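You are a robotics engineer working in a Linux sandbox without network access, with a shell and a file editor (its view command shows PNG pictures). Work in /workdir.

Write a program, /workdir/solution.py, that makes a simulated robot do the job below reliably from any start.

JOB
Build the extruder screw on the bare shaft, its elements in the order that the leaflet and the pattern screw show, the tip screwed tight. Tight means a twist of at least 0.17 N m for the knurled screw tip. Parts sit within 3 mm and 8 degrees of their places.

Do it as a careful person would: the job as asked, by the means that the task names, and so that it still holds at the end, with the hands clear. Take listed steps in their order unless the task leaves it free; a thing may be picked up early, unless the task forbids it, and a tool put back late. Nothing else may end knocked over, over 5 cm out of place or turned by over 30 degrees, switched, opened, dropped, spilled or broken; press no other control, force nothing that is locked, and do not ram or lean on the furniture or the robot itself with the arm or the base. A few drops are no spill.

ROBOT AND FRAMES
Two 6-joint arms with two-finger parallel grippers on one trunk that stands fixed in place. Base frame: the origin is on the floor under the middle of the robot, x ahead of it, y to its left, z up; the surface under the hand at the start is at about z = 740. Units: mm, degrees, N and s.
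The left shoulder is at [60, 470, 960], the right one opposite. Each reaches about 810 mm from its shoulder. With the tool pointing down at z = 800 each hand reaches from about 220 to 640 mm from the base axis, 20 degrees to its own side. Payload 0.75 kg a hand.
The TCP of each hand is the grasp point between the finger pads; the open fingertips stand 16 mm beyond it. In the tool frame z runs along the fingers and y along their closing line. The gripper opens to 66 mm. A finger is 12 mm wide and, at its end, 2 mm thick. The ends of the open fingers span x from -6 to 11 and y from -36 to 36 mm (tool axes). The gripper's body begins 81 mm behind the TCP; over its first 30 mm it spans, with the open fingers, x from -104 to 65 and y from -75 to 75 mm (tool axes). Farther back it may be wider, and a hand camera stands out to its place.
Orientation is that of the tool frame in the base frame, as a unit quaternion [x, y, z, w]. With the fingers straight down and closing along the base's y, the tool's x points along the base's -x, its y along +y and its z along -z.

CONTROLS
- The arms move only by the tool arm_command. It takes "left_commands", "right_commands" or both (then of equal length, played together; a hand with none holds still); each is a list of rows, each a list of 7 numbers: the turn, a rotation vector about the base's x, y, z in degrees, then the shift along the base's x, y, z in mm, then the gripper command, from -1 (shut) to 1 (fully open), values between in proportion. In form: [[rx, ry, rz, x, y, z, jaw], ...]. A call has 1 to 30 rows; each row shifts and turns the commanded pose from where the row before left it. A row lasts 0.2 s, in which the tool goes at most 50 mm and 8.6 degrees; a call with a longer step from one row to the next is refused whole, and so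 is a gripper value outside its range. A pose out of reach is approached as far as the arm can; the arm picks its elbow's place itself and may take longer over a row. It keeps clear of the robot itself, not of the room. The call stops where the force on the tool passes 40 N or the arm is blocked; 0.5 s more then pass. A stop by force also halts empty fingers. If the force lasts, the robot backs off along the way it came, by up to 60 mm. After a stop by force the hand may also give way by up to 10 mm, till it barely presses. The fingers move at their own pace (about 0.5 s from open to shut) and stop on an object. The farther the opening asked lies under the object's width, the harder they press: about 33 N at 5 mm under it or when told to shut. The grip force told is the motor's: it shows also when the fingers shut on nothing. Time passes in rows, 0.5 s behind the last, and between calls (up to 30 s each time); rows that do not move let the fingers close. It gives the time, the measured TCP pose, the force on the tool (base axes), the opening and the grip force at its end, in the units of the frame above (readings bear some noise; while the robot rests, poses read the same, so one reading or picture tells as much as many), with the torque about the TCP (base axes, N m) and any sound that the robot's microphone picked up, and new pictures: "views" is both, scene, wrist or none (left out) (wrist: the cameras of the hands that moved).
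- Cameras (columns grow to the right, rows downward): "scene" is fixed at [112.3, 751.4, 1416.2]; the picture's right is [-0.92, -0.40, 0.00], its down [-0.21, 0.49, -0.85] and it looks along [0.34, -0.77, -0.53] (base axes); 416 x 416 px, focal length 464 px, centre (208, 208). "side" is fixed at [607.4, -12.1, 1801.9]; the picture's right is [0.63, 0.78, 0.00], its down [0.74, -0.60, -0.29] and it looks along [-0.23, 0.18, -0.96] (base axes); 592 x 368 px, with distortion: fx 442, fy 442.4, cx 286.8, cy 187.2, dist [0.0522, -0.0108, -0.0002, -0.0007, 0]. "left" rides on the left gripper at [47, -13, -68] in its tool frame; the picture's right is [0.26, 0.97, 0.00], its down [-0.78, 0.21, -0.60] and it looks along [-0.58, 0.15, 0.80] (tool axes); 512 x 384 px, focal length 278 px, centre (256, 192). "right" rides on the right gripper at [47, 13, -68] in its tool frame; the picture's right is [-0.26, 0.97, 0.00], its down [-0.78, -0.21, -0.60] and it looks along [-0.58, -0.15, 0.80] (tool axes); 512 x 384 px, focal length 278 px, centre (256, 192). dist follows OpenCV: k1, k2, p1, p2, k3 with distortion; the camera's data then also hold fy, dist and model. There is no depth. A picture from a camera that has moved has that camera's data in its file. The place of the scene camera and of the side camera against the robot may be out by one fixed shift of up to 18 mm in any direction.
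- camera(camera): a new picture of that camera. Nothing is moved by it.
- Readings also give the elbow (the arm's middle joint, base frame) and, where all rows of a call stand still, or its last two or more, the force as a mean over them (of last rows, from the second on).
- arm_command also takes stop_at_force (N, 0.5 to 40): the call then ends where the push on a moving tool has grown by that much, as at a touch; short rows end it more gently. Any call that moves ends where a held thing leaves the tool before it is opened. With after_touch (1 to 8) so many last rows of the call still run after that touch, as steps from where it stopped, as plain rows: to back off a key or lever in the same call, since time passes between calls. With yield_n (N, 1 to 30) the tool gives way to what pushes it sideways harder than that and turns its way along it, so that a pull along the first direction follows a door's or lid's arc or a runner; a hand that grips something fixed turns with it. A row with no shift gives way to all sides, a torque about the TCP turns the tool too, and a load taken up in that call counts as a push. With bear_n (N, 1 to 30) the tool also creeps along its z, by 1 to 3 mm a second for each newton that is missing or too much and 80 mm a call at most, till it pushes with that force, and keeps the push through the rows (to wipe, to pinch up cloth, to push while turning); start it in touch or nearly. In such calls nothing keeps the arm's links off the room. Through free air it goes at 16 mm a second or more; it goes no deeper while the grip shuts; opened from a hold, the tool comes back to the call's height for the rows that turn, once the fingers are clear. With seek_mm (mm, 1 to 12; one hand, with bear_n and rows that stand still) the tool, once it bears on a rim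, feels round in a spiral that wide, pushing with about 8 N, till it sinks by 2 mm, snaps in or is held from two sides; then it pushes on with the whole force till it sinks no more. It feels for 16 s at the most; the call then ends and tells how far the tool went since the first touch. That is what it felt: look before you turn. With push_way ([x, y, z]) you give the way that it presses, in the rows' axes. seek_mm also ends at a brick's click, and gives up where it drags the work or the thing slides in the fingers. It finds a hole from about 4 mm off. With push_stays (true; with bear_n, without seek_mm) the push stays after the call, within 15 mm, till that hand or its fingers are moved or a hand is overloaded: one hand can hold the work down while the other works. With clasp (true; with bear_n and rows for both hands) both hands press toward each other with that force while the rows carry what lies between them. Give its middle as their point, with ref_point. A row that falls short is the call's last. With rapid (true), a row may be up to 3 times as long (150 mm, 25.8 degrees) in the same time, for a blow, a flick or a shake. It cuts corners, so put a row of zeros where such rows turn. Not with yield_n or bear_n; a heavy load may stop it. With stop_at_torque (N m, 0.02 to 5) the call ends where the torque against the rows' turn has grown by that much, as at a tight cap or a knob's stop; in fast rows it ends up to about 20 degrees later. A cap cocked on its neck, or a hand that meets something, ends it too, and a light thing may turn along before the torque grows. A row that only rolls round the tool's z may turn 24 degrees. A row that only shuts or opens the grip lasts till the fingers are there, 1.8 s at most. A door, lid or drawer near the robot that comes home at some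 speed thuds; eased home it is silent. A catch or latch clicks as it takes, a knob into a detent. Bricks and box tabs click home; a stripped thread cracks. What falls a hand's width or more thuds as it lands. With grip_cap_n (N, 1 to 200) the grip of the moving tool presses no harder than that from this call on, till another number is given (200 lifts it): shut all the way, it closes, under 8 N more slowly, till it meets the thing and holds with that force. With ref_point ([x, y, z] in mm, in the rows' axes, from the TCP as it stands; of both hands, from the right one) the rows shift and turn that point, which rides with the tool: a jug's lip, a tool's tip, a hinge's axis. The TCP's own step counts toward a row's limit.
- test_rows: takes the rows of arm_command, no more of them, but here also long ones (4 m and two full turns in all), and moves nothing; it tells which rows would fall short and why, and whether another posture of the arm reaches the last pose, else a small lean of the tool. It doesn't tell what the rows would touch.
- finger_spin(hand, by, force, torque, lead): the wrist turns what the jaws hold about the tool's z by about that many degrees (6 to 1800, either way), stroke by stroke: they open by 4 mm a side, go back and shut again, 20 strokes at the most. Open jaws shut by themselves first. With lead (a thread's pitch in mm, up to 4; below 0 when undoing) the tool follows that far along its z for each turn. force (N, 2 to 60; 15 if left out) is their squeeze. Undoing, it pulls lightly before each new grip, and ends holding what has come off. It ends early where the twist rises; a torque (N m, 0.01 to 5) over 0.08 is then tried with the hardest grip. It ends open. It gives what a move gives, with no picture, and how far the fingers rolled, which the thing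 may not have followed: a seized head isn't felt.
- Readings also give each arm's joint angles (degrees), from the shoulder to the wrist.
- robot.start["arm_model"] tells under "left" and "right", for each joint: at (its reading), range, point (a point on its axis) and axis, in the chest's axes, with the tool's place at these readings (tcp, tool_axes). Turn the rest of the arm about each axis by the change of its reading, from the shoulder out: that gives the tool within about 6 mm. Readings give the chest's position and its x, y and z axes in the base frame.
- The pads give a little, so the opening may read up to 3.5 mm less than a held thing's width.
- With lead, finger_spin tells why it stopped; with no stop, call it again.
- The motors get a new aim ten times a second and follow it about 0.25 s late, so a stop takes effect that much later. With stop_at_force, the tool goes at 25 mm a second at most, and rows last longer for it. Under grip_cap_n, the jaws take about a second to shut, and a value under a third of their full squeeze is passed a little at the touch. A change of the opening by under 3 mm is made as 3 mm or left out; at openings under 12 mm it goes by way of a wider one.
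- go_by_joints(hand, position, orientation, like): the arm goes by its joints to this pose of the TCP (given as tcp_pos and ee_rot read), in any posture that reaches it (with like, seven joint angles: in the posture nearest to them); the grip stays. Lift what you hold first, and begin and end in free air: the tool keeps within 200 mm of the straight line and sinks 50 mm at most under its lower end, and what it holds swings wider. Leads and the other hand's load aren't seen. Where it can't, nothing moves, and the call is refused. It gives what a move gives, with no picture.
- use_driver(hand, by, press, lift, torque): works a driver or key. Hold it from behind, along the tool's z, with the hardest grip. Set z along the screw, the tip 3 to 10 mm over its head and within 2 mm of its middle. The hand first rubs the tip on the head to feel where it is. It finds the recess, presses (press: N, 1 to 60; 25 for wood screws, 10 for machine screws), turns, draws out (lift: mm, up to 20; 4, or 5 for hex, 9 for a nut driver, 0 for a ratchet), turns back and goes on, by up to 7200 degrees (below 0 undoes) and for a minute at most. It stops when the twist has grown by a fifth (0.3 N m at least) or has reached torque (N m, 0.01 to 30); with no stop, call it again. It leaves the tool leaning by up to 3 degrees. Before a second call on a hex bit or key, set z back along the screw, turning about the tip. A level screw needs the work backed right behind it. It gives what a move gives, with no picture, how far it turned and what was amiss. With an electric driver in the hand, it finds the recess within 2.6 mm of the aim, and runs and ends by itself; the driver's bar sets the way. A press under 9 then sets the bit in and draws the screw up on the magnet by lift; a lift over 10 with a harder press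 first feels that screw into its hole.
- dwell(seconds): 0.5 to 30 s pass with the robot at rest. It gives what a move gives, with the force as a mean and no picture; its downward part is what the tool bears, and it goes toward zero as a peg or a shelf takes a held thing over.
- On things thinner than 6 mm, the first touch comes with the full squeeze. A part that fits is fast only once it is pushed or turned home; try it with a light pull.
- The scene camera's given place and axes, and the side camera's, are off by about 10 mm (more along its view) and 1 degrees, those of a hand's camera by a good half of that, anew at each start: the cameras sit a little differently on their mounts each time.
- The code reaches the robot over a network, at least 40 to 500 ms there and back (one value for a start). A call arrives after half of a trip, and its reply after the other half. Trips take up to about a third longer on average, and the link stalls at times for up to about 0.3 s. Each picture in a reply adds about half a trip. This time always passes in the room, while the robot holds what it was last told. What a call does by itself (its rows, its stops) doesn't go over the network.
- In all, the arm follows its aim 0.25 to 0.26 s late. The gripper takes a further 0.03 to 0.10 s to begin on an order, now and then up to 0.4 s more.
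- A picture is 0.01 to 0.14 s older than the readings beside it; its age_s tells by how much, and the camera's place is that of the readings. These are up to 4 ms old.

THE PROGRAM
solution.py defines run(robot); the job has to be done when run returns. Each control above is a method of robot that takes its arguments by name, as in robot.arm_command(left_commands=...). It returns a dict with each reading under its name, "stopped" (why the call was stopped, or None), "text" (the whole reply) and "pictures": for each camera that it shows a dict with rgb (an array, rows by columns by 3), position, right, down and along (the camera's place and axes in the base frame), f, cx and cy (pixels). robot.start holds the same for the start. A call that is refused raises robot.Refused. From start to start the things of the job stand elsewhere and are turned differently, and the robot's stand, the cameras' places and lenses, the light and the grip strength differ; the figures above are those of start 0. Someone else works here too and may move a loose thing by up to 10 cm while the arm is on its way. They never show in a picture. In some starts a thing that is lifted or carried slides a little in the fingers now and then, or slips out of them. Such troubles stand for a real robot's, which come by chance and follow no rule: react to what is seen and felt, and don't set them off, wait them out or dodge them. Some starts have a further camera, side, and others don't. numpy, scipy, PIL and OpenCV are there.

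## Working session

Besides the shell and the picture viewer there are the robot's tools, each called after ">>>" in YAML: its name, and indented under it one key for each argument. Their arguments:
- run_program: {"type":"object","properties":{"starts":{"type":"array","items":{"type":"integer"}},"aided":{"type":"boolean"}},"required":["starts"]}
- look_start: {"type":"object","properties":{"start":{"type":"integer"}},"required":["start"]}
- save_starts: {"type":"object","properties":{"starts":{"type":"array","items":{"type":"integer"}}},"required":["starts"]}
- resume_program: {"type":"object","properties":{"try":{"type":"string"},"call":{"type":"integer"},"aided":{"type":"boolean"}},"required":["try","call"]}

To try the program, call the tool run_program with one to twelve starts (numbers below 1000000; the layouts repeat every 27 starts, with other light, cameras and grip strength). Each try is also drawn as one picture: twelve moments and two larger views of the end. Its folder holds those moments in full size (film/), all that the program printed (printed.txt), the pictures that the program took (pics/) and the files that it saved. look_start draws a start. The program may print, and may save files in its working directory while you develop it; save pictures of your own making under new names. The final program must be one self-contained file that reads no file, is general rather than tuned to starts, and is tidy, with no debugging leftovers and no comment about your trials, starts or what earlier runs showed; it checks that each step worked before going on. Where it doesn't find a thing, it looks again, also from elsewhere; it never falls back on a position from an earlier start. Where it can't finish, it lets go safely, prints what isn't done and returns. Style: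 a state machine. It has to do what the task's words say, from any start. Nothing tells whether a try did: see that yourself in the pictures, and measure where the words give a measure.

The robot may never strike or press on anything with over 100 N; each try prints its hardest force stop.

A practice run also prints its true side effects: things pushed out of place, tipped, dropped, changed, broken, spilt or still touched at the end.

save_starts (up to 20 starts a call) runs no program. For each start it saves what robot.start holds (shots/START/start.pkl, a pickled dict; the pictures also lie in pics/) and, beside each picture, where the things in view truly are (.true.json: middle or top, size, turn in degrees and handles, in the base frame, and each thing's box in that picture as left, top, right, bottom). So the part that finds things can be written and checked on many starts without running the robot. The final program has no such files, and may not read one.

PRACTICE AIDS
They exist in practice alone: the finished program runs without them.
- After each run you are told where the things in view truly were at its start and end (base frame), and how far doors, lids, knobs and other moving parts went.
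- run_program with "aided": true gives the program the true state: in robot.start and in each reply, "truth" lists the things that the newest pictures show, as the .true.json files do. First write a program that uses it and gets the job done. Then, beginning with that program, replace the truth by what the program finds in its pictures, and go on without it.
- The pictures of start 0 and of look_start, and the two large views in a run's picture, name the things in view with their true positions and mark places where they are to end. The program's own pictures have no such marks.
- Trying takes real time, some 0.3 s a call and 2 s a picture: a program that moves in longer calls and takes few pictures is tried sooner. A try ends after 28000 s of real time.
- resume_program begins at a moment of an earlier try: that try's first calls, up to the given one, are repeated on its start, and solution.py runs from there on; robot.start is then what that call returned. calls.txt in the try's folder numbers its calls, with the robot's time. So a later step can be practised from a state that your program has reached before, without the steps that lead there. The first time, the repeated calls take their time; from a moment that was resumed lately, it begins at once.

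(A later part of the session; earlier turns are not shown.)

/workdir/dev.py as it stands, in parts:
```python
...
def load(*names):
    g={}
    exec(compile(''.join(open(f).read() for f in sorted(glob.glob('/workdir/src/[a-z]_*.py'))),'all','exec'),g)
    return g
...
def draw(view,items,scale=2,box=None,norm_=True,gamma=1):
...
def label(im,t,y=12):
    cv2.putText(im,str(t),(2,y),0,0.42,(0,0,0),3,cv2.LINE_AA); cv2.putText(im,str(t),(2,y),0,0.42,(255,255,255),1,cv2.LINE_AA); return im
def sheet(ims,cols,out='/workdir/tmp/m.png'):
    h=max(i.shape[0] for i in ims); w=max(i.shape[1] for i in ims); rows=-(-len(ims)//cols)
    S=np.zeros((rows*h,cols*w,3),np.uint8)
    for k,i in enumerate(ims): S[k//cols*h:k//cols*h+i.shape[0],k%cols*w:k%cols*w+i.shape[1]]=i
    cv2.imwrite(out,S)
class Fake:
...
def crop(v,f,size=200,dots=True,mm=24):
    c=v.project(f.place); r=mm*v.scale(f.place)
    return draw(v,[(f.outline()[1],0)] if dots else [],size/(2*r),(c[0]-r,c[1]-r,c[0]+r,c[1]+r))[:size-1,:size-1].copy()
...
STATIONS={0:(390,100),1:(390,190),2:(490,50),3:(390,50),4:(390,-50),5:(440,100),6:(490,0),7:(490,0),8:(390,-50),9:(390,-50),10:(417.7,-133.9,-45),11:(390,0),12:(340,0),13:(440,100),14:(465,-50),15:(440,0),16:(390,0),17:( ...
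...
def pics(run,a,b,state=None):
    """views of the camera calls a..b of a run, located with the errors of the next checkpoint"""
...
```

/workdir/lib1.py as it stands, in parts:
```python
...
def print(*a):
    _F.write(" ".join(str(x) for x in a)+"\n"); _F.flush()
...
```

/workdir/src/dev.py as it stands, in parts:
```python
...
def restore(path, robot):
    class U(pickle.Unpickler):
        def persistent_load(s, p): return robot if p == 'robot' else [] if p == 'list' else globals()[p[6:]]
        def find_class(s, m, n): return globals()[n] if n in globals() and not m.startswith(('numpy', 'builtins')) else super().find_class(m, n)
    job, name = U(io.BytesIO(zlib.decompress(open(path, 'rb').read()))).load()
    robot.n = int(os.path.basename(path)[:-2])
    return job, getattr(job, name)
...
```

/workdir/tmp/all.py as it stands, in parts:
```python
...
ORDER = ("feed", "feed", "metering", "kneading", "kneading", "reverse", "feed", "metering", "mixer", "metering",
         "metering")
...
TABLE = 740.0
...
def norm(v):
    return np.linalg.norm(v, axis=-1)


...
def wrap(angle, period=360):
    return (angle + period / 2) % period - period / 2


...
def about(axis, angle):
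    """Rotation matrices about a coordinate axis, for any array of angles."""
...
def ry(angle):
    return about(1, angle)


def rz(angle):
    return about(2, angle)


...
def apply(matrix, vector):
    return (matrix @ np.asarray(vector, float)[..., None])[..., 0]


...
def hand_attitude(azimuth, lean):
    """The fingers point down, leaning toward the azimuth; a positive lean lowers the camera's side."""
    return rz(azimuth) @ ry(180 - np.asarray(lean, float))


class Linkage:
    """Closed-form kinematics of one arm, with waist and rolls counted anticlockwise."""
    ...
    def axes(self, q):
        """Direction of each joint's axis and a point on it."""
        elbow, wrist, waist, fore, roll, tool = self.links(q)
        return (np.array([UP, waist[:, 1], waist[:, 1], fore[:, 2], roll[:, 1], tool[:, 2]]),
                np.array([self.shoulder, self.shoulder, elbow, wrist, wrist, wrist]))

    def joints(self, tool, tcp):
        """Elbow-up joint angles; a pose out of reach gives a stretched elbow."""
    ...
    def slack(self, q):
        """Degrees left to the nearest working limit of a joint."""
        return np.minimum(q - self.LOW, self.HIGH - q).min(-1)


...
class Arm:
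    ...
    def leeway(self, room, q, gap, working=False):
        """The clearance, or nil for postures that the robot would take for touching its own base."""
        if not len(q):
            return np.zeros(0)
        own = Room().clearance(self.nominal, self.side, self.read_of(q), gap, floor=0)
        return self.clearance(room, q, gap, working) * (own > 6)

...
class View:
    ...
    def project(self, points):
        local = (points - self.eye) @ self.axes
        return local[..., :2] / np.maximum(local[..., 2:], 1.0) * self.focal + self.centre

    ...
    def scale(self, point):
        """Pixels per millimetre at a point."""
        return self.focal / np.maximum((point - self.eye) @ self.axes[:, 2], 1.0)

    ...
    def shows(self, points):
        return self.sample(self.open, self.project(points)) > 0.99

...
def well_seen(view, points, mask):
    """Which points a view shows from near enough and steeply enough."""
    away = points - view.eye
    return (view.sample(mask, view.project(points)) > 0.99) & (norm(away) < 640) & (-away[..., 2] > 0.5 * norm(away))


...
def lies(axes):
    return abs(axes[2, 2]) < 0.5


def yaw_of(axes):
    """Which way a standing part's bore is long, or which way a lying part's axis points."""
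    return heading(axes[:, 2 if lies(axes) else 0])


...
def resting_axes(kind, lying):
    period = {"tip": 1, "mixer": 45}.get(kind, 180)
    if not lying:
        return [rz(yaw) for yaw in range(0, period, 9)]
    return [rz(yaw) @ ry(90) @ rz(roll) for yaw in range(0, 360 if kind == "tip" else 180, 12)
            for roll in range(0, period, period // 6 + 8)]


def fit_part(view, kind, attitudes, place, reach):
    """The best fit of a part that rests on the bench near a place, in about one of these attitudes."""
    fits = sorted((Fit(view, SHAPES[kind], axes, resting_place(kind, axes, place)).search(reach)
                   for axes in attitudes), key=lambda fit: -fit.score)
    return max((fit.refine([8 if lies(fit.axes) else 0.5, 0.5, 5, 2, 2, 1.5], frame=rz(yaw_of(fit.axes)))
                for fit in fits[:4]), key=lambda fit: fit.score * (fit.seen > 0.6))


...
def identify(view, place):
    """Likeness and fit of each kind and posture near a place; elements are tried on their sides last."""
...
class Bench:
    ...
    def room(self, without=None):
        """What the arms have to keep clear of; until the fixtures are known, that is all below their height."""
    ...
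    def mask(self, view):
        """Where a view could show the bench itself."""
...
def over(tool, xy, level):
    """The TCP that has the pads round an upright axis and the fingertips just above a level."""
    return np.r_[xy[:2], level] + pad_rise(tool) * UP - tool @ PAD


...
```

View /workdir/tmp/m.png

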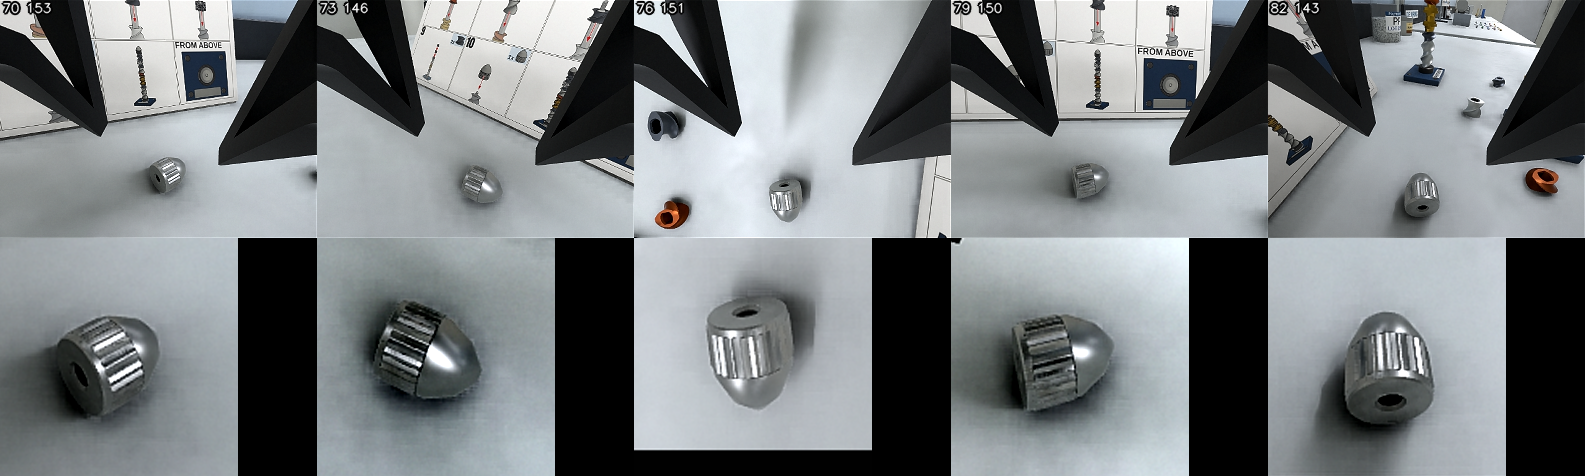

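```bash
cd /workdir && cat src/f_shapes.py; cat > tmp/k.py <<'EOF'
from dev import *
job,V=pics('036_start2',62,90)
p=np.array([604.5,179,752]); ims=[]; i2=[]
for v in V[2:7]:
    r=identify(v,p); f=r['tip',True][1]; ims.append(label(crop(v,f,300),f'{f.score:.2f} {yaw_of(f.axes):.0f}'))
    f=r['feed',True][1]; i2.append(label(crop(v,f,300),f'{f.score:.2f} {yaw_of(f.axes):.0f}'))
sheet(ims+i2,5)
EOF
./py tmp/k.py
```

```text
# ---------------------------------------------------------------- shapes, and fitting them to edges

class Wire:
    """Straight edges; each is seen only from the side that its normal points to."""

    def __init__(self, edges, spacing):
        points, tangents, faces = [], [], []
        for start, end, face in np.array(edges, float):
            count = int(norm(end - start) / spacing) + 1
            points.append(start + (end - start) * (np.arange(count)[:, None] + 0.5) / count)
            tangents.append(np.tile(unit(end - start), (count, 1)))
            faces.append(np.tile(face, (count, 1)))
        self.points, self.tangents, self.faces = np.vstack(points), np.vstack(tangents), np.vstack(faces)

    def edges(self, eye):
        rays = unit(self.points - eye)
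        seen = (self.faces * rays).sum(1) < -0.12
        return self.points[seen], unit(np.cross(self.tangents, rays))[seen]


def frame_edges(corners, face=UP):
    return [(a, b, face) for a, b in zip(corners, np.roll(corners, -1, 0))]


class Solid:
    """A stack of slices (bottom, top, radius by angle and height, rims) along z, with a bore or none."""

    def __init__(self, slices, bore=None, around=72, rise=1.5):
        self.bottom, self.top = slices[0][0], slices[-1][1]
        degrees, levels = np.arange(360) * RAD, np.arange(self.bottom + 0.125, self.top, 0.25)
        self.radii = np.zeros((len(levels), 360))
        self.hole = bore(degrees, 0) - 0.6 if bore else np.full(360, -1.0)
        self.skins, rims = [], []
        angles = np.arange(around)[None] * 360 / around * RAD
        for bottom, top, radius, ends in slices:
            within = (levels >= bottom) & (levels < top)
            self.radii[within] = radius(degrees[None], levels[within, None])
            count = int(np.clip((top - bottom) / rise, 2, 40))
            z = bottom + (np.arange(count)[:, None] + 0.5) * (top - bottom) / count
            round_way = self.ring(radius, angles + 0.01, z) - self.ring(radius, angles - 0.01, z)
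            up_way = self.ring(radius, angles, z + 0.02) - self.ring(radius, angles, z - 0.02)
            self.skins.append((self.ring(radius, angles, z), unit(np.cross(round_way, up_way))))
            rims += [self.rim(radius, z) for z, drawn in zip((bottom, top), ends) if drawn]
        if bore:
            rims += [self.rim(bore, z) for z in (self.bottom, self.top)]
        self.rims, self.tangents = (np.vstack(part) for part in zip(*rims))

    @staticmethod
    def ring(radius, angle, z):
        r = radius(angle, z) + 0 * (angle + z)
        return np.stack([r * np.cos(angle), r * np.sin(angle), z + 0 * r], -1)

    def rim(self, radius, z):
        fine = self.ring(radius, np.arange(721) * 0.5 * RAD, z)
        run = np.r_[0, np.cumsum(norm(np.diff(fine, axis=0)))]
        count = int(np.clip(run[-1] / 0.9, 12, 80))
        at = np.searchsorted(run, (np.arange(count) + 0.5) * run[-1] / count).clip(1, len(fine) - 2)
        return fine[at], unit(fine[at + 1] - fine[at - 1])

    def contains(self, points):
        level = np.floor((points[..., 2] - self.bottom) * 4).astype(int)
        angle = np.rint(heading(points)).astype(int) % 360
        r = np.hypot(points[..., 0], points[..., 1])
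        outer = self.radii[level.clip(0, len(self.radii) - 1), angle]
        return (level >= 0) & (level < len(self.radii)) & (r < outer - 0.25) & (r > self.hole[angle] + 0.25)

    def edges(self, eye):
        """Rims and silhouettes seen from a point, with their normals across the line of sight."""
        points, normals = [self.rims], [unit(np.cross(self.tangents, self.rims - eye))]
        for skin, faces in self.skins:
            facing = (faces * unit(skin - eye)).sum(-1)
            for axis in (0, 1):
                other = np.roll(facing, -1, axis)
                turns = facing * other < 0
                turns[-1] &= axis == 1
                share = (facing[turns] / (facing[turns] - other[turns]))[:, None]
                points.append(skin[turns] * (1 - share) + np.roll(skin, -1, axis)[turns] * share)
                normals.append(unit(faces[turns] * (1 - share) + np.roll(faces, -1, axis)[turns] * share))
        points, normals = np.vstack(points), np.vstack(normals)
        sight = points[:, None] + unit(eye - points)[:, None] * np.geomspace(0.6, 36, 22)[:, None]
        seen = ~self.contains(sight).any(1)
        return points[seen], normals[seen]


def lobes(angle, outer=12.95, root=8.1):
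    """The two-lobed, self-wiping cross-section of the screw."""
    flank = 2 * np.arccos((outer + root) / (2 * outer))
    along = np.clip(np.pi / 4 + flank / 2 - np.abs(wrap(angle, np.pi)), 0, flank)
    return np.sqrt((outer + root) ** 2 - (outer * np.sin(along)) ** 2) - outer * np.cos(along)


def flatted(radius, half_width):
    return lambda angle, z: np.minimum(radius, half_width / np.maximum(np.abs(np.sin(angle)), 1e-6))


def profile(*points):
    """A round slice through points (height, radius)."""
    return lambda angle, z: np.interp(z, *zip(*points))


def flighted(height, hand):
    return Solid([(-height / 2, height / 2, lambda angle, z: lobes(angle - hand * np.pi * (z / height + 0.5)), (1, 1))],
                 BORE, rise=height / 14)


def teeth(angle, z):
    return np.interp(np.abs(wrap(angle / RAD, 45)), [6.5, 13], [12.7, 8.8])


BORE = flatted(6.5, 5.2)
HEIGHTS = {"feed": 24, "metering": 16, "kneading": 20, "reverse": 12, "mixer": 14, "tip": 29}
SHAPES = {
    "feed": flighted(24, 1),
    "metering": flighted(16, 1),
    "reverse": flighted(12, -1),
    "kneading": Solid([(4 * i - 10, 4 * i - 6, lambda angle, z, i=i: lobes(angle - i * np.pi / 4, 12.7, 8.0), (1, 1))
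                       for i in range(5)], BORE),
    "mixer": Solid([(-7, -2, teeth, (1, 1)), (-2, 2, profile((0, 8.8)), (0, 0)), (2, 7, teeth, (1, 1))],
                   BORE, around=144, rise=2.5),
    "tip": Solid([(-14.5, -14.4, profile((0, 2.9)), (1, 0)), (-14.5, -1.1, profile((-14.5, 11.7), (-13.9, 12.3)), (1, 1)),
                  (-1.1, 14.4, profile((-1.1, 12.3), (4.5, 10.4), (10.5, 6.6), (14.4, 1.5)), (0, 0))], rise=1.0),
}
PLATE_CORNERS = np.array([(-35, -40, 0), (35, -40, 0), (35, 40, 0), (-35, 40, 0)], float)
PLATE = Wire(frame_edges(PLATE_CORNERS)
             + [(a - 10 * UP, b - 10 * UP, unit(a + b)) for a, b, _ in frame_edges(PLATE_CORNERS)]
             + frame_edges(PLATE_CORNERS * [0.2, 0.65, 1] - [26, 0, 0]), 2.5)
SHEET_LEAN = 62


def on_sheet(*points):
    """Points of the leaflet, given as (to the right, upward along the sheet) from the middle of its foot."""
    return np.array([(up * np.cos(SHEET_LEAN * RAD), -right, up * np.sin(SHEET_LEAN * RAD)) for right, up in points])


SHEET_FACE = ry(-SHEET_LEAN)[:, 2]
SHEET_CORNERS = on_sheet((-210, 0), (210, 0), (210, 299), (-210, 299))
SHEET_PANEL = on_sheet((113, 9), (193, 9), (193, 80), (113, 80))
SHEET = Wire(frame_edges(SHEET_CORNERS, SHEET_FACE) + 3 * frame_edges(SHEET_PANEL, SHEET_FACE)
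             + [(*on_sheet((right, 6), (right, 271)), SHEET_FACE) for right in (-101, 0, 101)]
             + [(*on_sheet((-202, up), (202, up)), SHEET_FACE) for up in (96, 185)], 7)


def bare_shaft(stack_top):
    """The part of the shaft that stands out of the stack, about the top of its stud."""
    def section(angle, z):
        return np.minimum(flatted(5.45, 4.0)(angle + np.pi / 2, z), np.interp(z, [-16, -13], [5.45, 2.6]))

    low = stack_top + 2 - STUD_TOP
    slices = [(max(low, -13), -1, profile((0, 3.0)), (0, 1)), (-1, 0, profile((-1, 3.0), (0, 2.0)), (0, 1))]
    if low < -18:
        slices = [(max(low, -70), -16, section, (0, 1)), (-16, -13, section, (0, 0))] + slices
    return Solid(slices, rise=1.3)


class Fit:
    """A shape's pose in a view, with what the edges tell about it: rows @ (turn, shift) = values."""

    def __init__(self, view, shape, axes, place):
        self.view, self.shape, self.axes, self.place = view, shape, axes, np.array(place, float)
        self.score, self.seen = 0.0, 0.0
        self.rows, self.values = np.zeros((6, 6)), np.zeros(6)

    def outline(self):
        """The shape's edge points that the view could show, their pixels and their normals."""
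        view = self.view
        points, normals = self.shape.edges((view.eye - self.place) @ self.axes)
        points = points @ self.axes.T + self.place
        shown = view.shows(points)
        self.seen = shown.mean()
        points, normals = points[shown], normals[shown] @ self.axes.T @ view.axes
        return points, view.project(points), unit(normals[:, :2])

    def search(self, reach, level=True):
        """Shift the shape by up to so many millimetres, on its level or across the view."""
        view = self.view
        points, pixels, normals = self.outline()
        if len(points) >= 12:
            scale = view.scale(self.place)
            shift, self.score = view.search(pixels, normals, int(min(reach * scale, 45)) + 1)
            aim = view.project(self.place) + shift
            self.place = view.on_level(aim, self.place[2]) if level else view.eye + view.ray(aim) * view.focal / scale
        return self

    def refine(self, spread, reaches=(3, 2.5, 2, 1.5, 1.5), frame=np.eye(3)):
        """Move the shape onto the edges; spread is how freely it may turn and shift in the frame's axes."""
        view, axes, place = self.view, self.axes, self.place
        basis = np.kron(np.eye(2), frame) * spread
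        change = np.zeros(6)
        for reach in reaches:
            points, pixels, normals = self.outline()
            if len(points) < 12:
                self.score = 0.0
                return self
            offset, weight = view.match(pixels, normals, reach)
            self.score = (weight * np.exp(-(offset / 1.2) ** 2)).mean()
            weight = weight / (1 + (offset / (0.4 * reach)) ** 2) * min(1, 120 / len(points))
            motion = view.motion(points, normals, self.place)
            information, pull = motion.T * weight @ motion, motion.T @ (weight * offset)
            step = np.linalg.solve(basis.T @ information @ basis + np.eye(6), basis.T @ pull - change)
            change += step
            self.axes, self.place = turn((basis @ change)[:3]) @ axes, place + (basis @ change)[3:]
        self.rows = np.linalg.cholesky(information + 1e-7 * np.eye(6)).T
        self.values = np.linalg.solve(self.rows.T, pull - information @ basis @ step)
        return selfTraceback (most recent call last):
  File "/workdir/tmp/k.py", line 6, in <module>
    f=r['feed',True][1]; i2.append(label(crop(v,f,300),f'{f.score:.2f} {yaw_of(f.axes):.0f}'))
      ~^^^^^^^^^^^^^
KeyError: ('feed', True)
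```

View /workdir/tmp/m.png

```text
The path /workdir/tmp/m.png does not exist. Please provide a valid path.
```

```bash
cd /workdir && cat > tmp/k.py <<'EOF'
from dev import *
job,V=pics('036_start2',62,90)
ims=[]; i2=[]
for v,p0 in zip(V[2:7],[(602,194)]*3+[(606,170)]*2):
    for p,o in ((p0,ims),((604.5,179),i2)):
        f=fit_part(v,'tip',resting_axes('tip',True),np.r_[p,750],22); o.append(label(crop(v,f,300),f'{f.score:.2f} {yaw_of(f.axes):.0f} tilt {f.axes[2,2]:.2f}'))
sheet(ims+i2,5)
EOF
./py tmp/k.py
```

```text
(no output)
```

View /workdir/tmp/m.png

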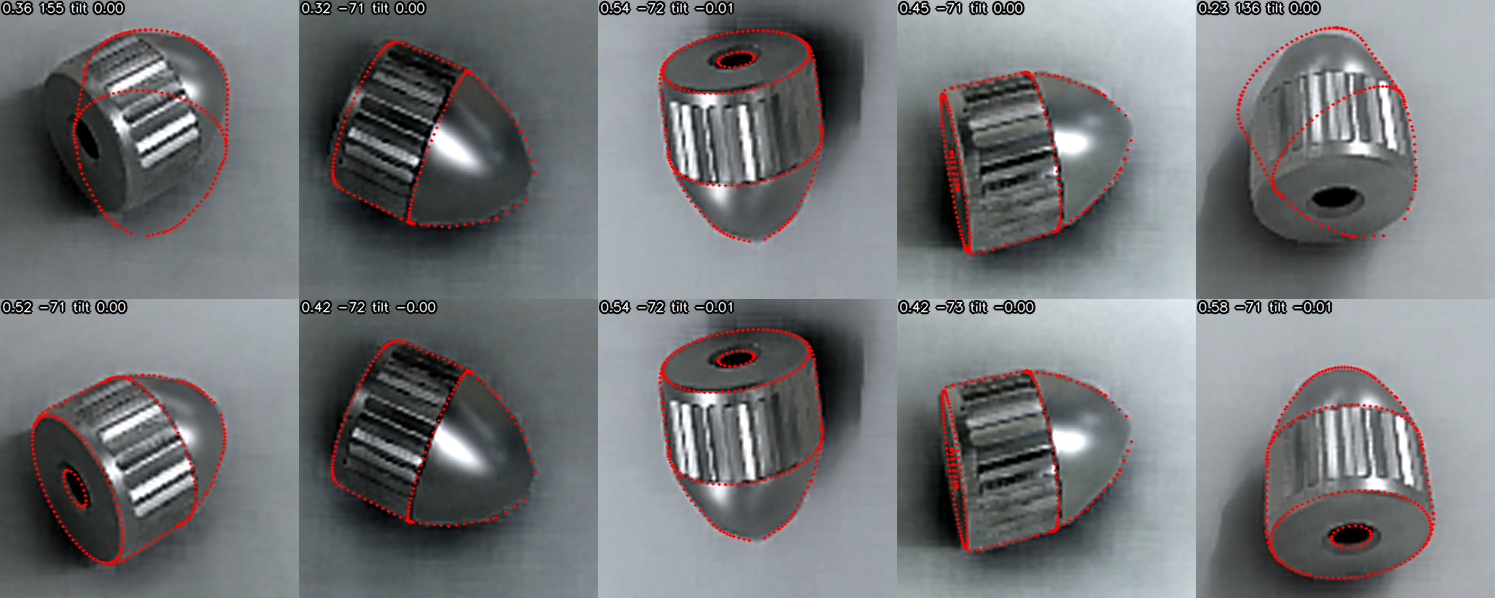

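```bash
cd /workdir && grep -v "^lower\|^stud\|^hover\|^shaft\|^check" runs/036_start8/out.txt | cut -c1-170 | awk '/no longer/{f=1} f' | head -50; grep -B4 "no longer" runs/036_start8/out.txt | cut -c1-170;  grep -B4 -A6 "no longer" runs/036_start14/out.txt runs/036_start23/out.txt | cut -c17-170
```

```text
TROUBLE the feed is no longer where it was
STATE recover 115 30
STATE gather 118 30
inspect [ 470.4  -287.83  752.  ] ('metering', False) 0.08 ('tip', True) 0.08 [ 507.94 -284.54  748.04]
STATE search 121 31
STATE gather 132 33
inspect [ 404. -242.  750.] ('feed', False) 0.61 ('metering', False) 0.36 [ 408.54 -233.21  753.25]
STATE plan 135 33
move right feed [ 408.45 -233.25  752.  ] 0 0 0.9 None
STATE pick 135 34
sight feed 0.52 1.0 [-0.79 -0.14  0.17] [-0.08  0.04 -0.11]
sight feed 0.44 1.0 [-0.44 -0.14  0.2 ] [-0.05 -0.02 -0.14]
at grasp [-0.28 -0.26  0.69] [-0.18 -0.05  0.05]
grip feed 0.52 0.52 0.87 [-0.06  0.03  0.16] [-0.1  -0.15 -0.08] [-0.08  0.03  0.19] [-0.11 -0.16 -0.12]
STATE thread 151 34
grip feed 0.69 0.69 0.87 [-0.13  0.09  0.28] [-0.23 -0.25  0.35] [-0.15  0.09  0.32] [-0.24 -0.26  0.36]
grip feed 0.69 0.69 0.87 [-0.04  0.11  0.07] [-0.23  0.    0.21] [-0.04  0.11  0.07] [-0.23 -0.    0.21]
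STATE check 167 35
STATE plan 170 35
move right feed [ 316.6  -325.49  752.  ] -15 10 1.1 None
STATE pick 170 35
sight feed 0.41 1.0 [-0.32  0.95  0.34] [-0.08  0.05  0.93]
sight feed 0.45 1.0 [-0.59  0.6   0.77] [ 0.09  0.   -0.22]
at grasp [0.4  0.1  0.02] [-0.15  0.34  0.29]
grip feed 0.23 0.55 0.78 [-0.    0.23  0.37] [-0.1   0.38 -0.49] [ 1.98 -0.24  0.52] [  0.08  -0.13 -13.12]
STATE thread 184 36
grip feed 0.61 0.62 0.81 [ 0.04 -0.16 -1.53] [-0.07  1.55  2.35] [ 0.09 -0.15 -1.89] [0.11 1.77 3.01]
grip feed 0.59 0.59 0.82 [ 0.04 -0.15 -0.3 ] [-0.05  0.22  0.33] [ 0.08 -0.15 -0.43] [0.05 0.37 0.9 ]
STATE check 201 37
STATE plan 204 37
move right metering [ 402.95 -372.17  748.  ] 0 0 1.0 None
STATE pick 204 37
sight metering 0.6 1.0 [ 0.64  0.62 -0.72] [ 0.06  0.05 -1.06]
sight metering 0.63 1.0 [ 0.11  0.54 -0.27] [ 0.03 -0.06 -1.03]
at grasp [ 0.66 -0.07  0.49] [ 0.2   0.26 -0.12]
grip metering 0.59 0.59 0.86 [-0.42 -0.28  0.25] [ 0.09  0.29 -0.92] [-0.48 -0.28  0.33] [ 0.07  0.43 -0.91]
STATE thread 220 38
grip metering 0.71 0.71 0.85 [-0.12 -0.2   0.34] [ 0.12 -1.08  0.48] [-0.11 -0.19  0.36] [ 0.18 -1.49  0.53]
grip metering 0.71 0.71 0.85 [-0.03 -0.19  0.06] [ 0.13 -0.24 -0.01] [-0.01 -0.18  0.06] [ 0.16 -0.53 -0.  ]
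STATE check 237 39
STATE plan 240 39
move right kneading [262.58 -17.18 750.  ] 0 200 1.1 None
STATE pick 240 39
sight kneading 0.5 1.0 [-1.74 -2.36 -0.14] [0.08 0.06 0.58]
sight kneading 0.51 1.0 [-1.29 -0.31  1.04] [ 0.08 -0.1   0.56]
at grasp [-0.12 -0.93 -0.61] [-0.41 -0.2   0.19]
grip kneading 0.54 0.54 0.8 [-0.71 -0.13  1.66] [-0.01 -0.75 -0.55] [-0.89 -0.09  1.99] [-0.   -0.9  -0.43]
STATE thread 255 40
grip kneading 0.22 0.56 0.8 [ 0.17 -0.18 -0.28] [-0.13 -1.69  0.07] [-0.35 -0.12 -2.06] [-0.08  1.1   0.85]
grip kneading 0.57 0.57 0.8 [ 0.02 -0.14 -0.03] [-0.05  0.05 -0.01] [ 0.02 -0.14 -0.04] [-0.05  0.06 -0.  ]
STATE plan 110 30
move right feed [ 470.4  -287.83  752.  ] 0 20 1.0 None
STATE pick 110 30
sight feed 0.03 1.0 [1.34 5.29 0.19] [-0.01  0.02  0.09]
TROUBLE the feed is no longer where it was
/out.txt-STATE plan 355 52
/out.txt-move left feed [483.9   33.49 752.  ] 35 220 2.9 None
/out.txt-STATE pick 355 52
/out.txt-sight feed 0.06 1.0 [-5.85  2.2  -0.1 ] [-0.02  0.01 -0.57]
/out.txt:TROUBLE the feed is no longer where it was
/out.txt-STATE recover 360 52
/out.txt-STATE gather 363 52
/out.txt-inspect [483.9   33.49 752.  ] ('feed', True) 0.14 ('tip', True) 0.13 [479.97   5.12 752.35]
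/out.txt-STATE search 366 54
/out.txt-STATE gather 369 54
/out.txt-inspect [490. 102. 750.] ('feed', False) 0.64 ('metering', False) 0.43 [490.26  99.22 752.17]

/out.txt-move left tip [451.22  43.57 752.3 ] 0 0 12.9 [300.  40. 750.]
/out.txt-STATE pick 521 57
/out.txt-sight tip 0.49 1.0 [-0.44 -0.16  0.45] [-0.15  0.21  0.7 ]
/out.txt-sight tip 0.33 1.0 [ 0.55  0.15 -0.57] [0.03 0.28 0.27]
/out.txt:TROUBLE the tip is no longer where it was
/out.txt-STATE recover 530 57
/out.txt-STATE gather 533 57
/out.txt-inspect [451.07  43.47 752.3 ] ('tip', True) 0.43 ('metering', False) 0.32 [451.05  42.39 752.18]
/out.txt-STATE plan 536 59
/out.txt-move left tip [451.04  42.32 752.3 ] 15 0 11.2 [300.  40. 750.]
/out.txt-STATE pick 536 60
```

```bash
cd /workdir && grep -v "^lower\|^stud\|^hover\|^shaft\|^check" runs/036_start8/out.txt | cut -c1-170 | grep -B6 -A24 "left the tool"; grep -v "^lower\|^stud\|^hover\|^shaft\|^check" runs/036_start15/out.txt | cut -c1-170 | grep -B6 -A14 "left the tool"; cat > tmp/k.py <<'EOF'
from dev import *
job,V=pics('036_start8',315,394)
ims=[]
for v in V:
    p=np.array([489,-92,752.])+np.r_[job.bench.shaft.place[:2]-[390,-100],0]
    m=job.bench.mask(v); ok=well_seen(v,p[None],m)[0]
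    if v.shows(p[None])[0]:
        c=v.project(p); r=70*v.scale(p); ims.append(label(draw(v,[],200/(2*r),(c[0]-r,c[1]-r,c[0]+r,c[1]+r)),f'{v.n} {norm(v.eye-p):.0f} {ok}'))
print(len(V),len(ims)); sheet(ims,7)
EOF
./py tmp/k.py
```

```text
STATE plan 344 44
move right feed [ 500.11 -110.74  752.  ] 15 320 1.5 None
STATE pick 344 44
sight feed 0.53 1.0 [-1.83 -1.56  0.09] [ 0.09 -0.06  0.01]
sight feed 0.51 1.0 [-1.35 -0.41  0.02] [ 0.12 -0.08 -0.12]
at grasp [-0.64 -0.63  0.25] [-0.43 -0.21 -0.13]
TROUBLE right arm: stopped in row 6 (right hand): the held thing left the tool; the commanded pose is now the measured one
STATE recover 356 44
STATE gather 359 44
inspect [ 498.83 -110.74  750.  ] ('tip', True) 0.23 ('metering', True) 0.21 [489.24 -96.64 752.63]
STATE search 362 46
STATE gather 366 47
inspect [324. -10. 750.] ('metering', True) 0.26 ('tip', True) 0.21 [327.7  -30.09 752.33]
inspect [486. -74. 750.] ('tip', False) 0.25 ('feed', True) 0.22 [483.52 -88.33 752.65]
STATE search 372 50
STATE gather 375 50
inspect [486. -74. 750.] ('feed', True) 0.22 ('metering', False) 0.22 [486.11 -91.48 752.74]
STATE search 378 52
STATE gather 381 52
inspect [484. -74. 750.] ('metering', False) 0.24 ('feed', True) 0.21 [482.31 -84.44 746.9 ]
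STATE search 384 54
STATE gather 387 54
inspect [484. -74. 750.] ('metering', True) 0.24 ('feed', True) 0.23 [482.28 -87.69 751.21]
STATE search 390 56
STATE give_up 390 56
STATE plan 224 37
move right kneading [ 354.56 -365.34  750.  ] -25 350 1.8 None
STATE pick 224 37
sight kneading 0.58 1.0 [ 0.39  0.27 -0.11] [-0.08  0.03  0.33]
sight kneading 0.6 1.0 [0.16 0.28 0.95] [ 0.02 -0.11  0.23]
at grasp [-0.02  0.16  0.21] [0.1  0.1  0.21]
TROUBLE right arm: stopped in row 7 (right hand): the held thing left the tool; the commanded pose is now the measured one
STATE recover 236 38
STATE gather 239 38
inspect [ 356.57 -363.94  750.  ] ('kneading', True) 0.45 ('kneading', False) 0.18 [ 387.4  -365.49  753.13]
STATE plan 242 40
move left kneading [389.34 124.05 750.  ] -25 190 2.3 None
STATE pick 242 40
sight kneading 0.55 1.0 [-0.53 -1.03  0.25] [-0.01  0.03  0.05]
sight kneading 0.61 1.0 [-0.35 -0.17  0.48] [-0.13  0.09 -0.68]
at grasp [-0.3  -0.38  0.37] [-0.12 -0.18  0.14]
grip kneading 0.49 0.57 0.79 [-0.81  0.07  0.58] [ 0.06  0.05 -5.64] [-0.95 -0.06  1.41] [ 0.17 -0.87 -7.08]
STATE thread 258 40
grip kneading 0.65 0.65 0.79 [ 0.05 -0.02 -0.1 ] [-0.01  0.5   0.53] [ 0.03 -0.02 -0.11] [0.01 0.65 0.54]
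grip kneading 0.64 0.64 0.79 [ 0.03 -0.01 -0.08] [-0.01 -0.03 -0.11] [ 0.03 -0.   -0.11] [-0.   -0.04 -0.1 ]
STATE check 279 41
18 10
```

View /workdir/tmp/m.png

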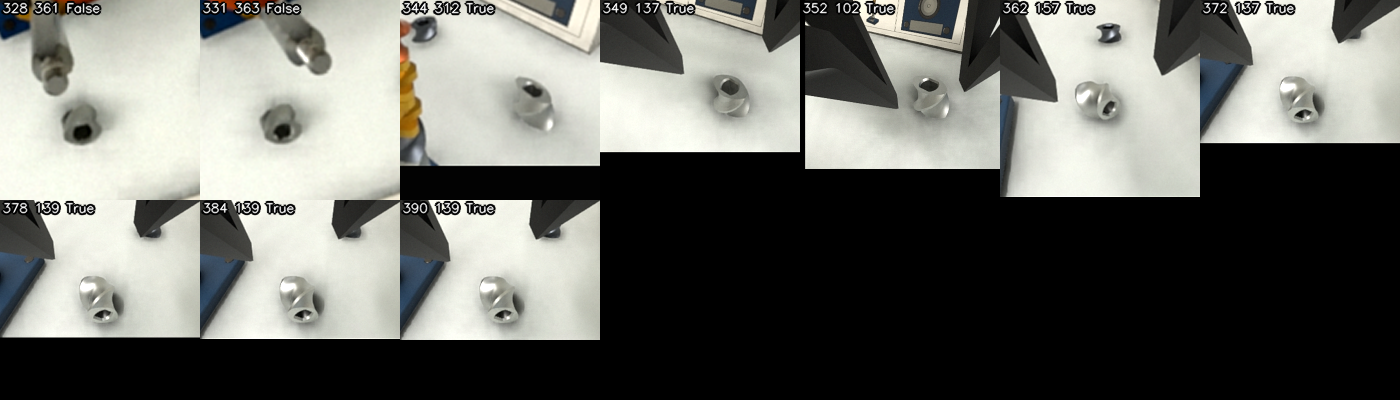

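```bash
cd /workdir && cat > tmp/k.py <<'EOF'
from dev import *
job,V=pics('036_start8',360,394)
ims=[];i2=[]
p=np.array([489,-92,752.])+np.r_[job.bench.shaft.place[:2]-[390,-100],0]
for v in V:
    if v.shows(p[None])[0] and norm(v.eye-p)<200 and len(ims)<3:
        print([t for t in v.truth if norm(t['centre']-p)<20])
        f=fit_part(v,'feed',resting_axes('feed',True),p,8); ims.append(label(crop(v,f,400),f'{f.score:.2f} {yaw_of(f.axes):.0f}'))
        f=fit_part(v,'feed',[rz(y)@ry(90)@rz(r) for y in range(0,180,6) for r in range(0,180,10)],p,8); i2.append(label(crop(v,f,400),f'{f.score:.2f} {yaw_of(f.axes):.0f}'))
        print(f.place,p)
sheet(ims+i2,3)
EOF
./py tmp/k.py
```

```text
[{'name': 'feed element', 'centre': [489.0, -92.0, 752.0], 'size': [25.0, 25.0, 24.0], 'yaw': 29.0, 'tilt': 90, 'foot_top_z': [735.0, 770.0]}]
[486.75 -92.29 751.92] [487.78 -92.66 752.  ]
[{'name': 'feed element', 'centre': [489.0, -92.0, 752.0], 'size': [25.0, 25.0, 24.0], 'yaw': 29.0, 'tilt': 90, 'foot_top_z': [735.0, 770.0]}]
[487.49 -92.14 752.17] [487.78 -92.66 752.  ]
[{'name': 'feed element', 'centre': [489.0, -92.0, 752.0], 'size': [25.0, 25.0, 24.0], 'yaw': 29.0, 'tilt': 90, 'foot_top_z': [735.0, 770.0]}]
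[487.19 -92.18 752.34] [487.78 -92.66 752.  ]
```

View /workdir/tmp/m.png

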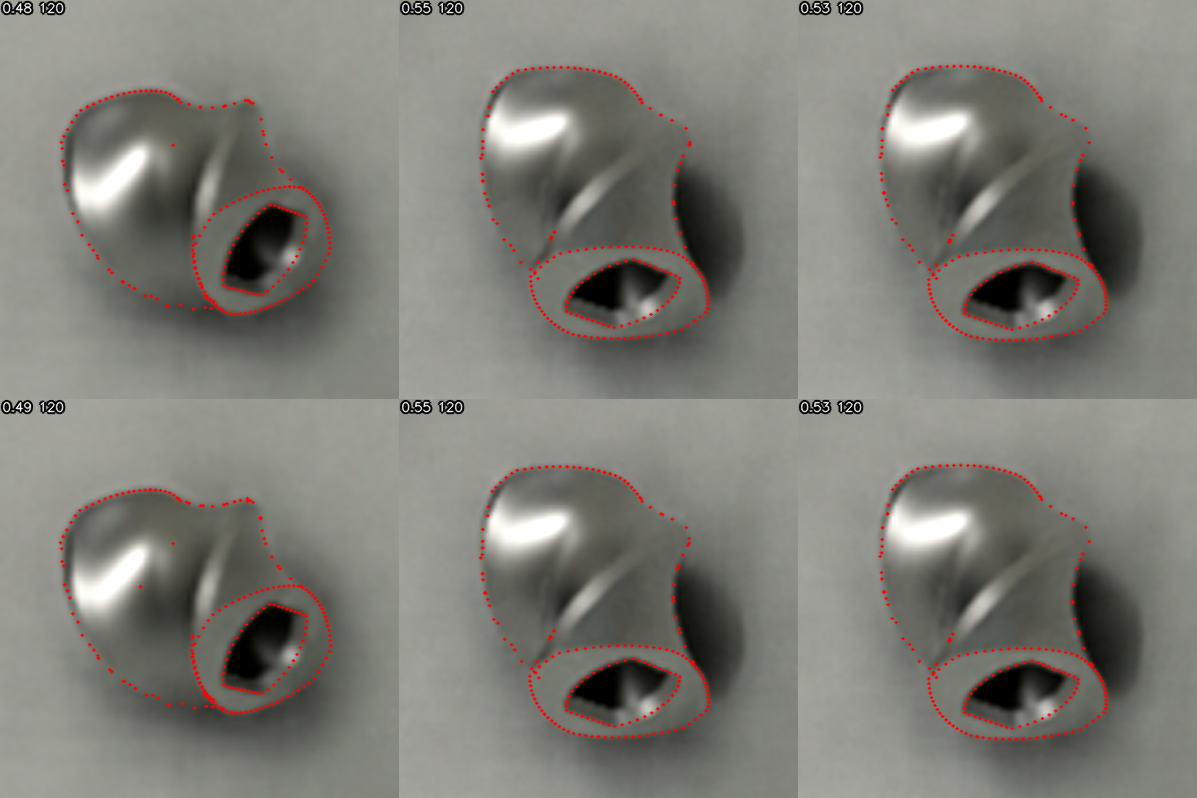

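```bash
cd /workdir && cat >> dev.py <<'EOF'
STATIONS.update({1:(390,200),8:(390,-100),14:(440,-50),23:(440,150),22:(390,-200)})
def state(run,name=None,k=-1):
    st=pickle.load(open(f'/workdir/shots/0/start.pkl','rb')); ns=[int(l.split()[2]) for l in open(f'/workdir/runs/{run}/out.txt') if l.startswith('STATE '+(name or ''))]
    return restore(f'/workdir/runs/{run}/states/{ns[k]}.z',Fake(st))[0]
EOF
cat > tmp/k.py <<'EOF'
from dev import *
for run,xy in (('036_start2',(567,26)),('036_start4',(518,-200)),('036_start15',(553,-102))):
  for k in (0,-1):
    job=state(run,'plan',k); B=job.bench; part=min(B.parts,key=lambda p:norm(p.place[:2]-xy))
    print(run,len(B.stack),part.kind,part.place,yaw_of(part.axes),'shaft',B.shaft.place,'pattern',B.pattern.place)
    az,le,ro=(a.ravel() for a in np.meshgrid(np.arange(0,360,5),np.arange(-50,51,5),np.arange(-30,31,10)))
    tools=hand_attitude(yaw_of(part.axes)+az,le); tools=apply(np.eye(3),[0,0,0])*0+ rz(yaw_of(part.axes)+az)@about(0,ro)@ry(180-le)
    tcp=over(tools,part.place,TABLE)
    for arm in B.arms:
        q=arm.linkage.joints(tools,tcp); ok=arm.linkage.slack(q)>0
        for gap in (44,34):
            c=np.full(len(q),-99.); c[ok]=arm.leeway(B.room(part),q[ok],gap,True)
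            out=[]
            for m in (ro==0, abs(ro)<=10, abs(ro)<=30):
                for m2 in ([True,abs(wrap(az,180))<1,abs(wrap(az,180))<21] if lies(part.axes) else [True]):
                    cc=np.where(m&m2,c,-99); i=cc.argmax(); out.append(f'{cc[i]:.0f}({az[i]},{le[i]},{ro[i]})')
            print('  ',arm.name,gap,*out)
EOF
./py tmp/k.py
```

```text
036_start2 0 feed [568.73  27.56 752.  ] 158.7637855105026 shaft [485.23  52.05 750.  ] pattern [667.67 -87.67 750.  ]
   left 44 -3(125,50,0) -2(165,30,-10) 3(280,-30,-20)
   left 34 -3(125,50,0) 0(115,50,10) 6(280,-30,-20)
   right 44 -4(255,50,0) -4(255,50,0) -0(235,45,20)
   right 34 -4(255,50,0) -4(255,50,0) 1(235,45,20)
036_start2 6 feed [568.92  27.59 752.  ] 158.7297124718599 shaft [485.59  52.04 750.  ] pattern [667.75 -87.62 750.  ]
   left 44 -13(155,30,0) -4(115,50,10) 1(280,-35,-20)
   left 34 -13(155,30,0) -1(115,50,10) 3(260,-20,-30)
   right 44 -5(255,50,0) -2(250,50,10) -2(235,45,20)
   right 34 -5(255,50,0) -2(250,50,10) -1(275,50,-20)
036_start4 0 tip [ 516.5  -200.47  752.3 ] -48.326698104008045 shaft [389.12 -49.3  750.  ] pattern [ 570.06 -190.54  750.  ]
   left 44 -99(0,-50,-30) -99(0,-50,-30) -99(0,-50,-30) -99(0,-50,-30) -99(0,-50,-30) -99(0,-50,-30) -99(0,-50,-30) -99(0,-50,-30) -99(0,-50,-30)
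   left 34 -99(0,-50,-30) -99(0,-50,-30) -99(0,-50,-30) -99(0,-50,-30) -99(0,-50,-30) -99(0,-50,-30) -99(0,-50,-30) -99(0,-50,-30) -99(0,-50,-30)
   right 44 6(45,50,0) -8(180,-40,0) -1(20,50,0) 6(45,50,0) -4(0,35,10) 1(20,50,10) 6(45,50,0) 1(0,20,30) 3(20,35,20)
   right 34 5(45,50,0) -7(180,-40,0) -1(20,50,0) 5(45,50,0) -4(0,35,10) 1(20,50,10) 5(45,50,0) 1(0,25,30) 3(20,40,20)
036_start4 11 tip [ 516.9  -200.02  752.3 ] -48.346648404919414 shaft [389.27 -49.4  750.  ] pattern [ 570.13 -190.15  750.  ]
   left 44 -99(0,-50,-30) -99(0,-50,-30) -99(0,-50,-30) -99(0,-50,-30) -99(0,-50,-30) -99(0,-50,-30) -99(0,-50,-30) -99(0,-50,-30) -99(0,-50,-30)
   left 34 -99(0,-50,-30) -99(0,-50,-30) -99(0,-50,-30) -99(0,-50,-30) -99(0,-50,-30) -99(0,-50,-30) -99(0,-50,-30) -99(0,-50,-30) -99(0,-50,-30)
   right 44 6(45,50,0) -8(0,40,0) -2(20,50,0) 6(45,50,0) -4(0,35,10) 1(20,50,10) 6(45,50,0) 1(0,20,30) 3(20,35,20)
   right 34 5(45,50,0) -7(0,40,0) -2(20,50,0) 5(45,50,0) -4(0,35,10) 1(20,50,10) 5(45,50,0) 1(0,25,30) 2(20,40,20)
036_start15 0 tip [554.5  -97.87 752.3 ] -114.797543183968 shaft [441.36   4.47 750.  ] pattern [ 623.56 -135.06  750.  ]
   left 44 -99(0,-50,-30) -99(0,-50,-30) -99(0,-50,-30) -99(0,-50,-30) -99(0,-50,-30) -99(0,-50,-30) -99(0,-50,-30) -99(0,-50,-30) -99(0,-50,-30)
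   left 34 -99(0,-50,-30) -99(0,-50,-30) -99(0,-50,-30) -99(0,-50,-30) -99(0,-50,-30) -99(0,-50,-30) -99(0,-50,-30) -99(0,-50,-30) -99(0,-50,-30)
   right 44 23(285,-20,0) -0(180,40,0) 2(340,-35,0) 23(285,-20,0) 2(0,-30,10) 5(160,35,-10) 23(285,-20,0) 7(180,5,-30) 7(160,25,-20)
   right 34 21(285,-20,0) 4(180,40,0) 5(340,-35,0) 21(285,-20,0) 5(0,-30,10) 7(160,35,-10) 21(285,-20,0) 8(180,5,-30) 9(340,-25,20)
036_start15 11 tip [554.23 -97.17 752.3 ] -114.76145362808612 shaft [441.13   5.18 750.  ] pattern [ 623.12 -134.18  750.  ]
   left 44 -99(0,-50,-30) -99(0,-50,-30) -99(0,-50,-30) -99(0,-50,-30) -99(0,-50,-30) -99(0,-50,-30) -99(0,-50,-30) -99(0,-50,-30) -99(0,-50,-30)
   left 34 -99(0,-50,-30) -99(0,-50,-30) -99(0,-50,-30) -99(0,-50,-30) -99(0,-50,-30) -99(0,-50,-30) -99(0,-50,-30) -99(0,-50,-30) -99(0,-50,-30)
   right 44 23(285,-20,0) -0(180,40,0) 2(340,-35,0) 23(285,-20,0) 2(180,30,-10) 5(160,35,-10) 23(285,-20,0) 6(180,5,-30) 7(160,25,-20)
   right 34 21(285,-20,0) 4(0,-40,0) 5(340,-35,0) 21(285,-20,0) 5(0,-30,10) 7(160,35,-10) 21(285,-20,0) 8(180,10,-30) 9(165,30,-20)
```

```bash
cd /workdir && cat > tmp/k.py <<'EOF'
from dev import *
for run,xy in (('036_start2',(567,26)),('036_start4',(518,-200)),('036_start15',(553,-102))):
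    job=state(run,'plan',-1); B=job.bench; part=min(B.parts,key=lambda p:norm(p.place[:2]-xy))
    print(run,len(B.stack),part.kind,part.place,yaw_of(part.axes),'shaft',B.shaft.place,'pattern',B.pattern.place)
    az,le,ro=(a.ravel() for a in np.meshgrid(np.arange(0,360,15),[-45,-30,-15,0,15,30,45],[-45,-30,-15,0,15,30,45]))
    tools=rz(az)@about(0,ro)@ry(180-le); keep=tools[:,2,2]<-0.6; tools,az,le,ro=tools[keep],az[keep],le[keep],ro[keep]
    room=B.room(); room0=B.room(part)
    for gap in (0,66):
      out=[]
      for d in range(0,360,30):
        way=rz(d)[:,0]; best=(-99,)
        for arm in B.arms:
          for side in ((1,-1) if gap else (0,)):
            tipp=tools@np.array([0,side*gap/2,14.])
            t0=np.r_[part.place[:2],TABLE+7]-26*way-tipp
            q=np.array([arm.linkage.joints(tools,t) for t in (t0,t0+55*way)]); ok=(arm.linkage.slack(q).min(0)>1)&((tools@np.array([0,-side*gap/2,14.])+t0)[:,2]>TABLE+6)
            if not ok.any(): continue
            c=np.minimum(np.minimum(arm.leeway(room0,q[0][ok],gap,True),arm.leeway(room0,q[1][ok],gap,True)),arm.leeway(room,q[0][ok],gap,True)+12); i=c.argmax()
            best=max(best,(round(c[i]),arm.name[0],az[ok][i],le[ok][i],ro[ok][i]))
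        out.append(f'{d}:{best[0]}{best[1] if len(best)>1 else ""}')
      print('  ',gap,*out)
EOF
./py tmp/k.py
```

```text
036_start2 6 feed [568.92  27.59 752.  ] 158.7297124718599 shaft [485.59  52.04 750.  ] pattern [667.75 -87.62 750.  ]
   0 0:-12l 30:-12l 60:-10l 90:-7l 120:-13l 150:-17l 180:-15l 210:-13l 240:-16l 270:-7l 300:-17l 330:-43l
   66 0:-20l 30:-17l 60:-1l 90:-14l 120:-10l 150:-23l 180:-20l 210:-20l 240:-3l 270:-16l 300:-4l 330:-28l
036_start4 11 tip [ 516.9  -200.02  752.3 ] -48.346648404919414 shaft [389.27 -49.4  750.  ] pattern [ 570.13 -190.15  750.  ]
   0 0:-9r 30:-11r 60:-4r 90:6r 120:-4r 150:-10r 180:-9r 210:-10r 240:-2r 270:7r 300:-5r 330:-11r
   66 0:-8r 30:-11r 60:-3r 90:7r 120:-3r 150:-9r 180:-8r 210:-10r 240:-2r 270:7r 300:-3r 330:-11r
036_start15 11 tip [554.23 -97.17 752.3 ] -114.76145362808612 shaft [441.13   5.18 750.  ] pattern [ 623.12 -134.18  750.  ]
   0 0:-3r 30:6r 60:14r 90:14r 120:9r 150:0r 180:-2r 210:1r 240:5r 270:9r 300:8r 330:-1r
   66 0:-1r 30:9r 60:14r 90:15r 120:8r 150:1r 180:-1r 210:9r 240:20r 270:19r 300:9r 330:1r
```

```bash
cd /workdir && cat > tmp/k.py <<'EOF'
from dev import *
st=pickle.load(open('/workdir/shots/0/start.pkl','rb')); print(st['arm_model']['left']['range'], st['arm_model']['right']['range'])
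job=state('036_start2','plan',0); B=job.bench; part=min(B.parts,key=lambda p:norm(p.place[:2]-(567,26))); a=B.arms[0]
print(a.linkage.upper,a.linkage.fore,a.linkage.hand,[x.errors[:9] for x in B.arms])
az,le,ro=(a.ravel() for a in np.meshgrid(np.arange(0,360,5),np.arange(-55,56,5),np.arange(-40,41,10)))
tools=rz(az)@about(0,ro)@ry(180-le); tcp=over(tools,part.place,TABLE)
def ev(t):
    for arm in B.arms:
        q=arm.linkage.joints(tools,tcp); ok=arm.linkage.slack(q)>0
        c=np.full(len(q),-99.); c[ok]=arm.leeway(B.room(part),q[ok],36,True); out=[]
        for m in (0,10,20,30,40):
            cc=np.where(abs(ro)<=m,c,-99); i=cc.argmax(); out.append(f'{cc[i]:.0f}({az[i]},{le[i]},{ro[i]})')
        print(t,arm.name,*out,q[i])
ev('all'); B.parts=[part]; ev('alone'); Linkage.LOW[2]=20; ev('elbow20'); B.stack=list(ORDER[:6]); ev('stack')
EOF
./py tmp/k.py
```

```text
[[-175.0, 175.0], [-104.0, 70.0], [0.0, 0.0], [2.0, 178.0], [-175.0, 175.0], [-105.0, 126.0], [-175.0, 175.0]] [[-175.0, 175.0], [-104.0, 70.0], [0.0, 0.0], [2.0, 178.0], [-175.0, 175.0], [-105.0, 126.0], [-175.0, 175.0]]
[ 59.53   0.   300.02] 299.97871591164596 199.72528633099998 [array([ 0.69,  0.13, -0.11, -1.48,  2.34,  4.71,  0.64,  3.36,  1.43]), array([-0.28,  0.09, -0.27,  1.91,  0.96,  2.62, -0.64, -3.36,  0.64])]
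all left -3(315,30,0) -1(275,50,10) 5(80,-30,-20) 5(80,-30,-20) 5(80,-30,-20) [-35.45  64.02  49.18 -30.16  40.19 -91.33]
all right -5(55,50,0) -5(55,50,0) -4(70,45,-20) -4(70,45,-20) -4(70,45,-20) [ 42.75  64.73  53.85  25.34  14.73 -57.42]
alone left -3(285,55,0) -1(275,50,10) 5(80,-30,-20) 5(80,-30,-20) 5(80,-30,-20) [-35.45  64.02  49.18 -30.16  40.19 -91.33]
alone right -3(55,50,0) -3(55,50,0) -3(55,50,0) -3(55,50,0) -3(55,50,0) [ 41.56  64.85  54.46  42.3   15.35 -50.  ]
elbow20 left -3(285,55,0) -1(275,50,10) 5(80,-30,-20) 5(80,-30,-20) 5(80,-30,-20) [-35.45  64.02  49.18 -30.16  40.19 -91.33]
elbow20 right -3(55,50,0) -3(55,50,0) -3(55,50,0) -3(55,50,0) -3(55,50,0) [ 41.56  64.85  54.46  42.3   15.35 -50.  ]
stack left -10(285,55,0) -3(275,50,10) 3(80,-35,-20) 3(80,-35,-20) 3(80,-35,-20) [-33.91  64.22  50.67 -39.83  39.9  -82.08]
stack right -3(55,50,0) -3(55,50,0) -3(55,50,0) -3(55,50,0) -3(55,50,0) [ 41.56  64.85  54.46  42.3   15.35 -50.  ]
```

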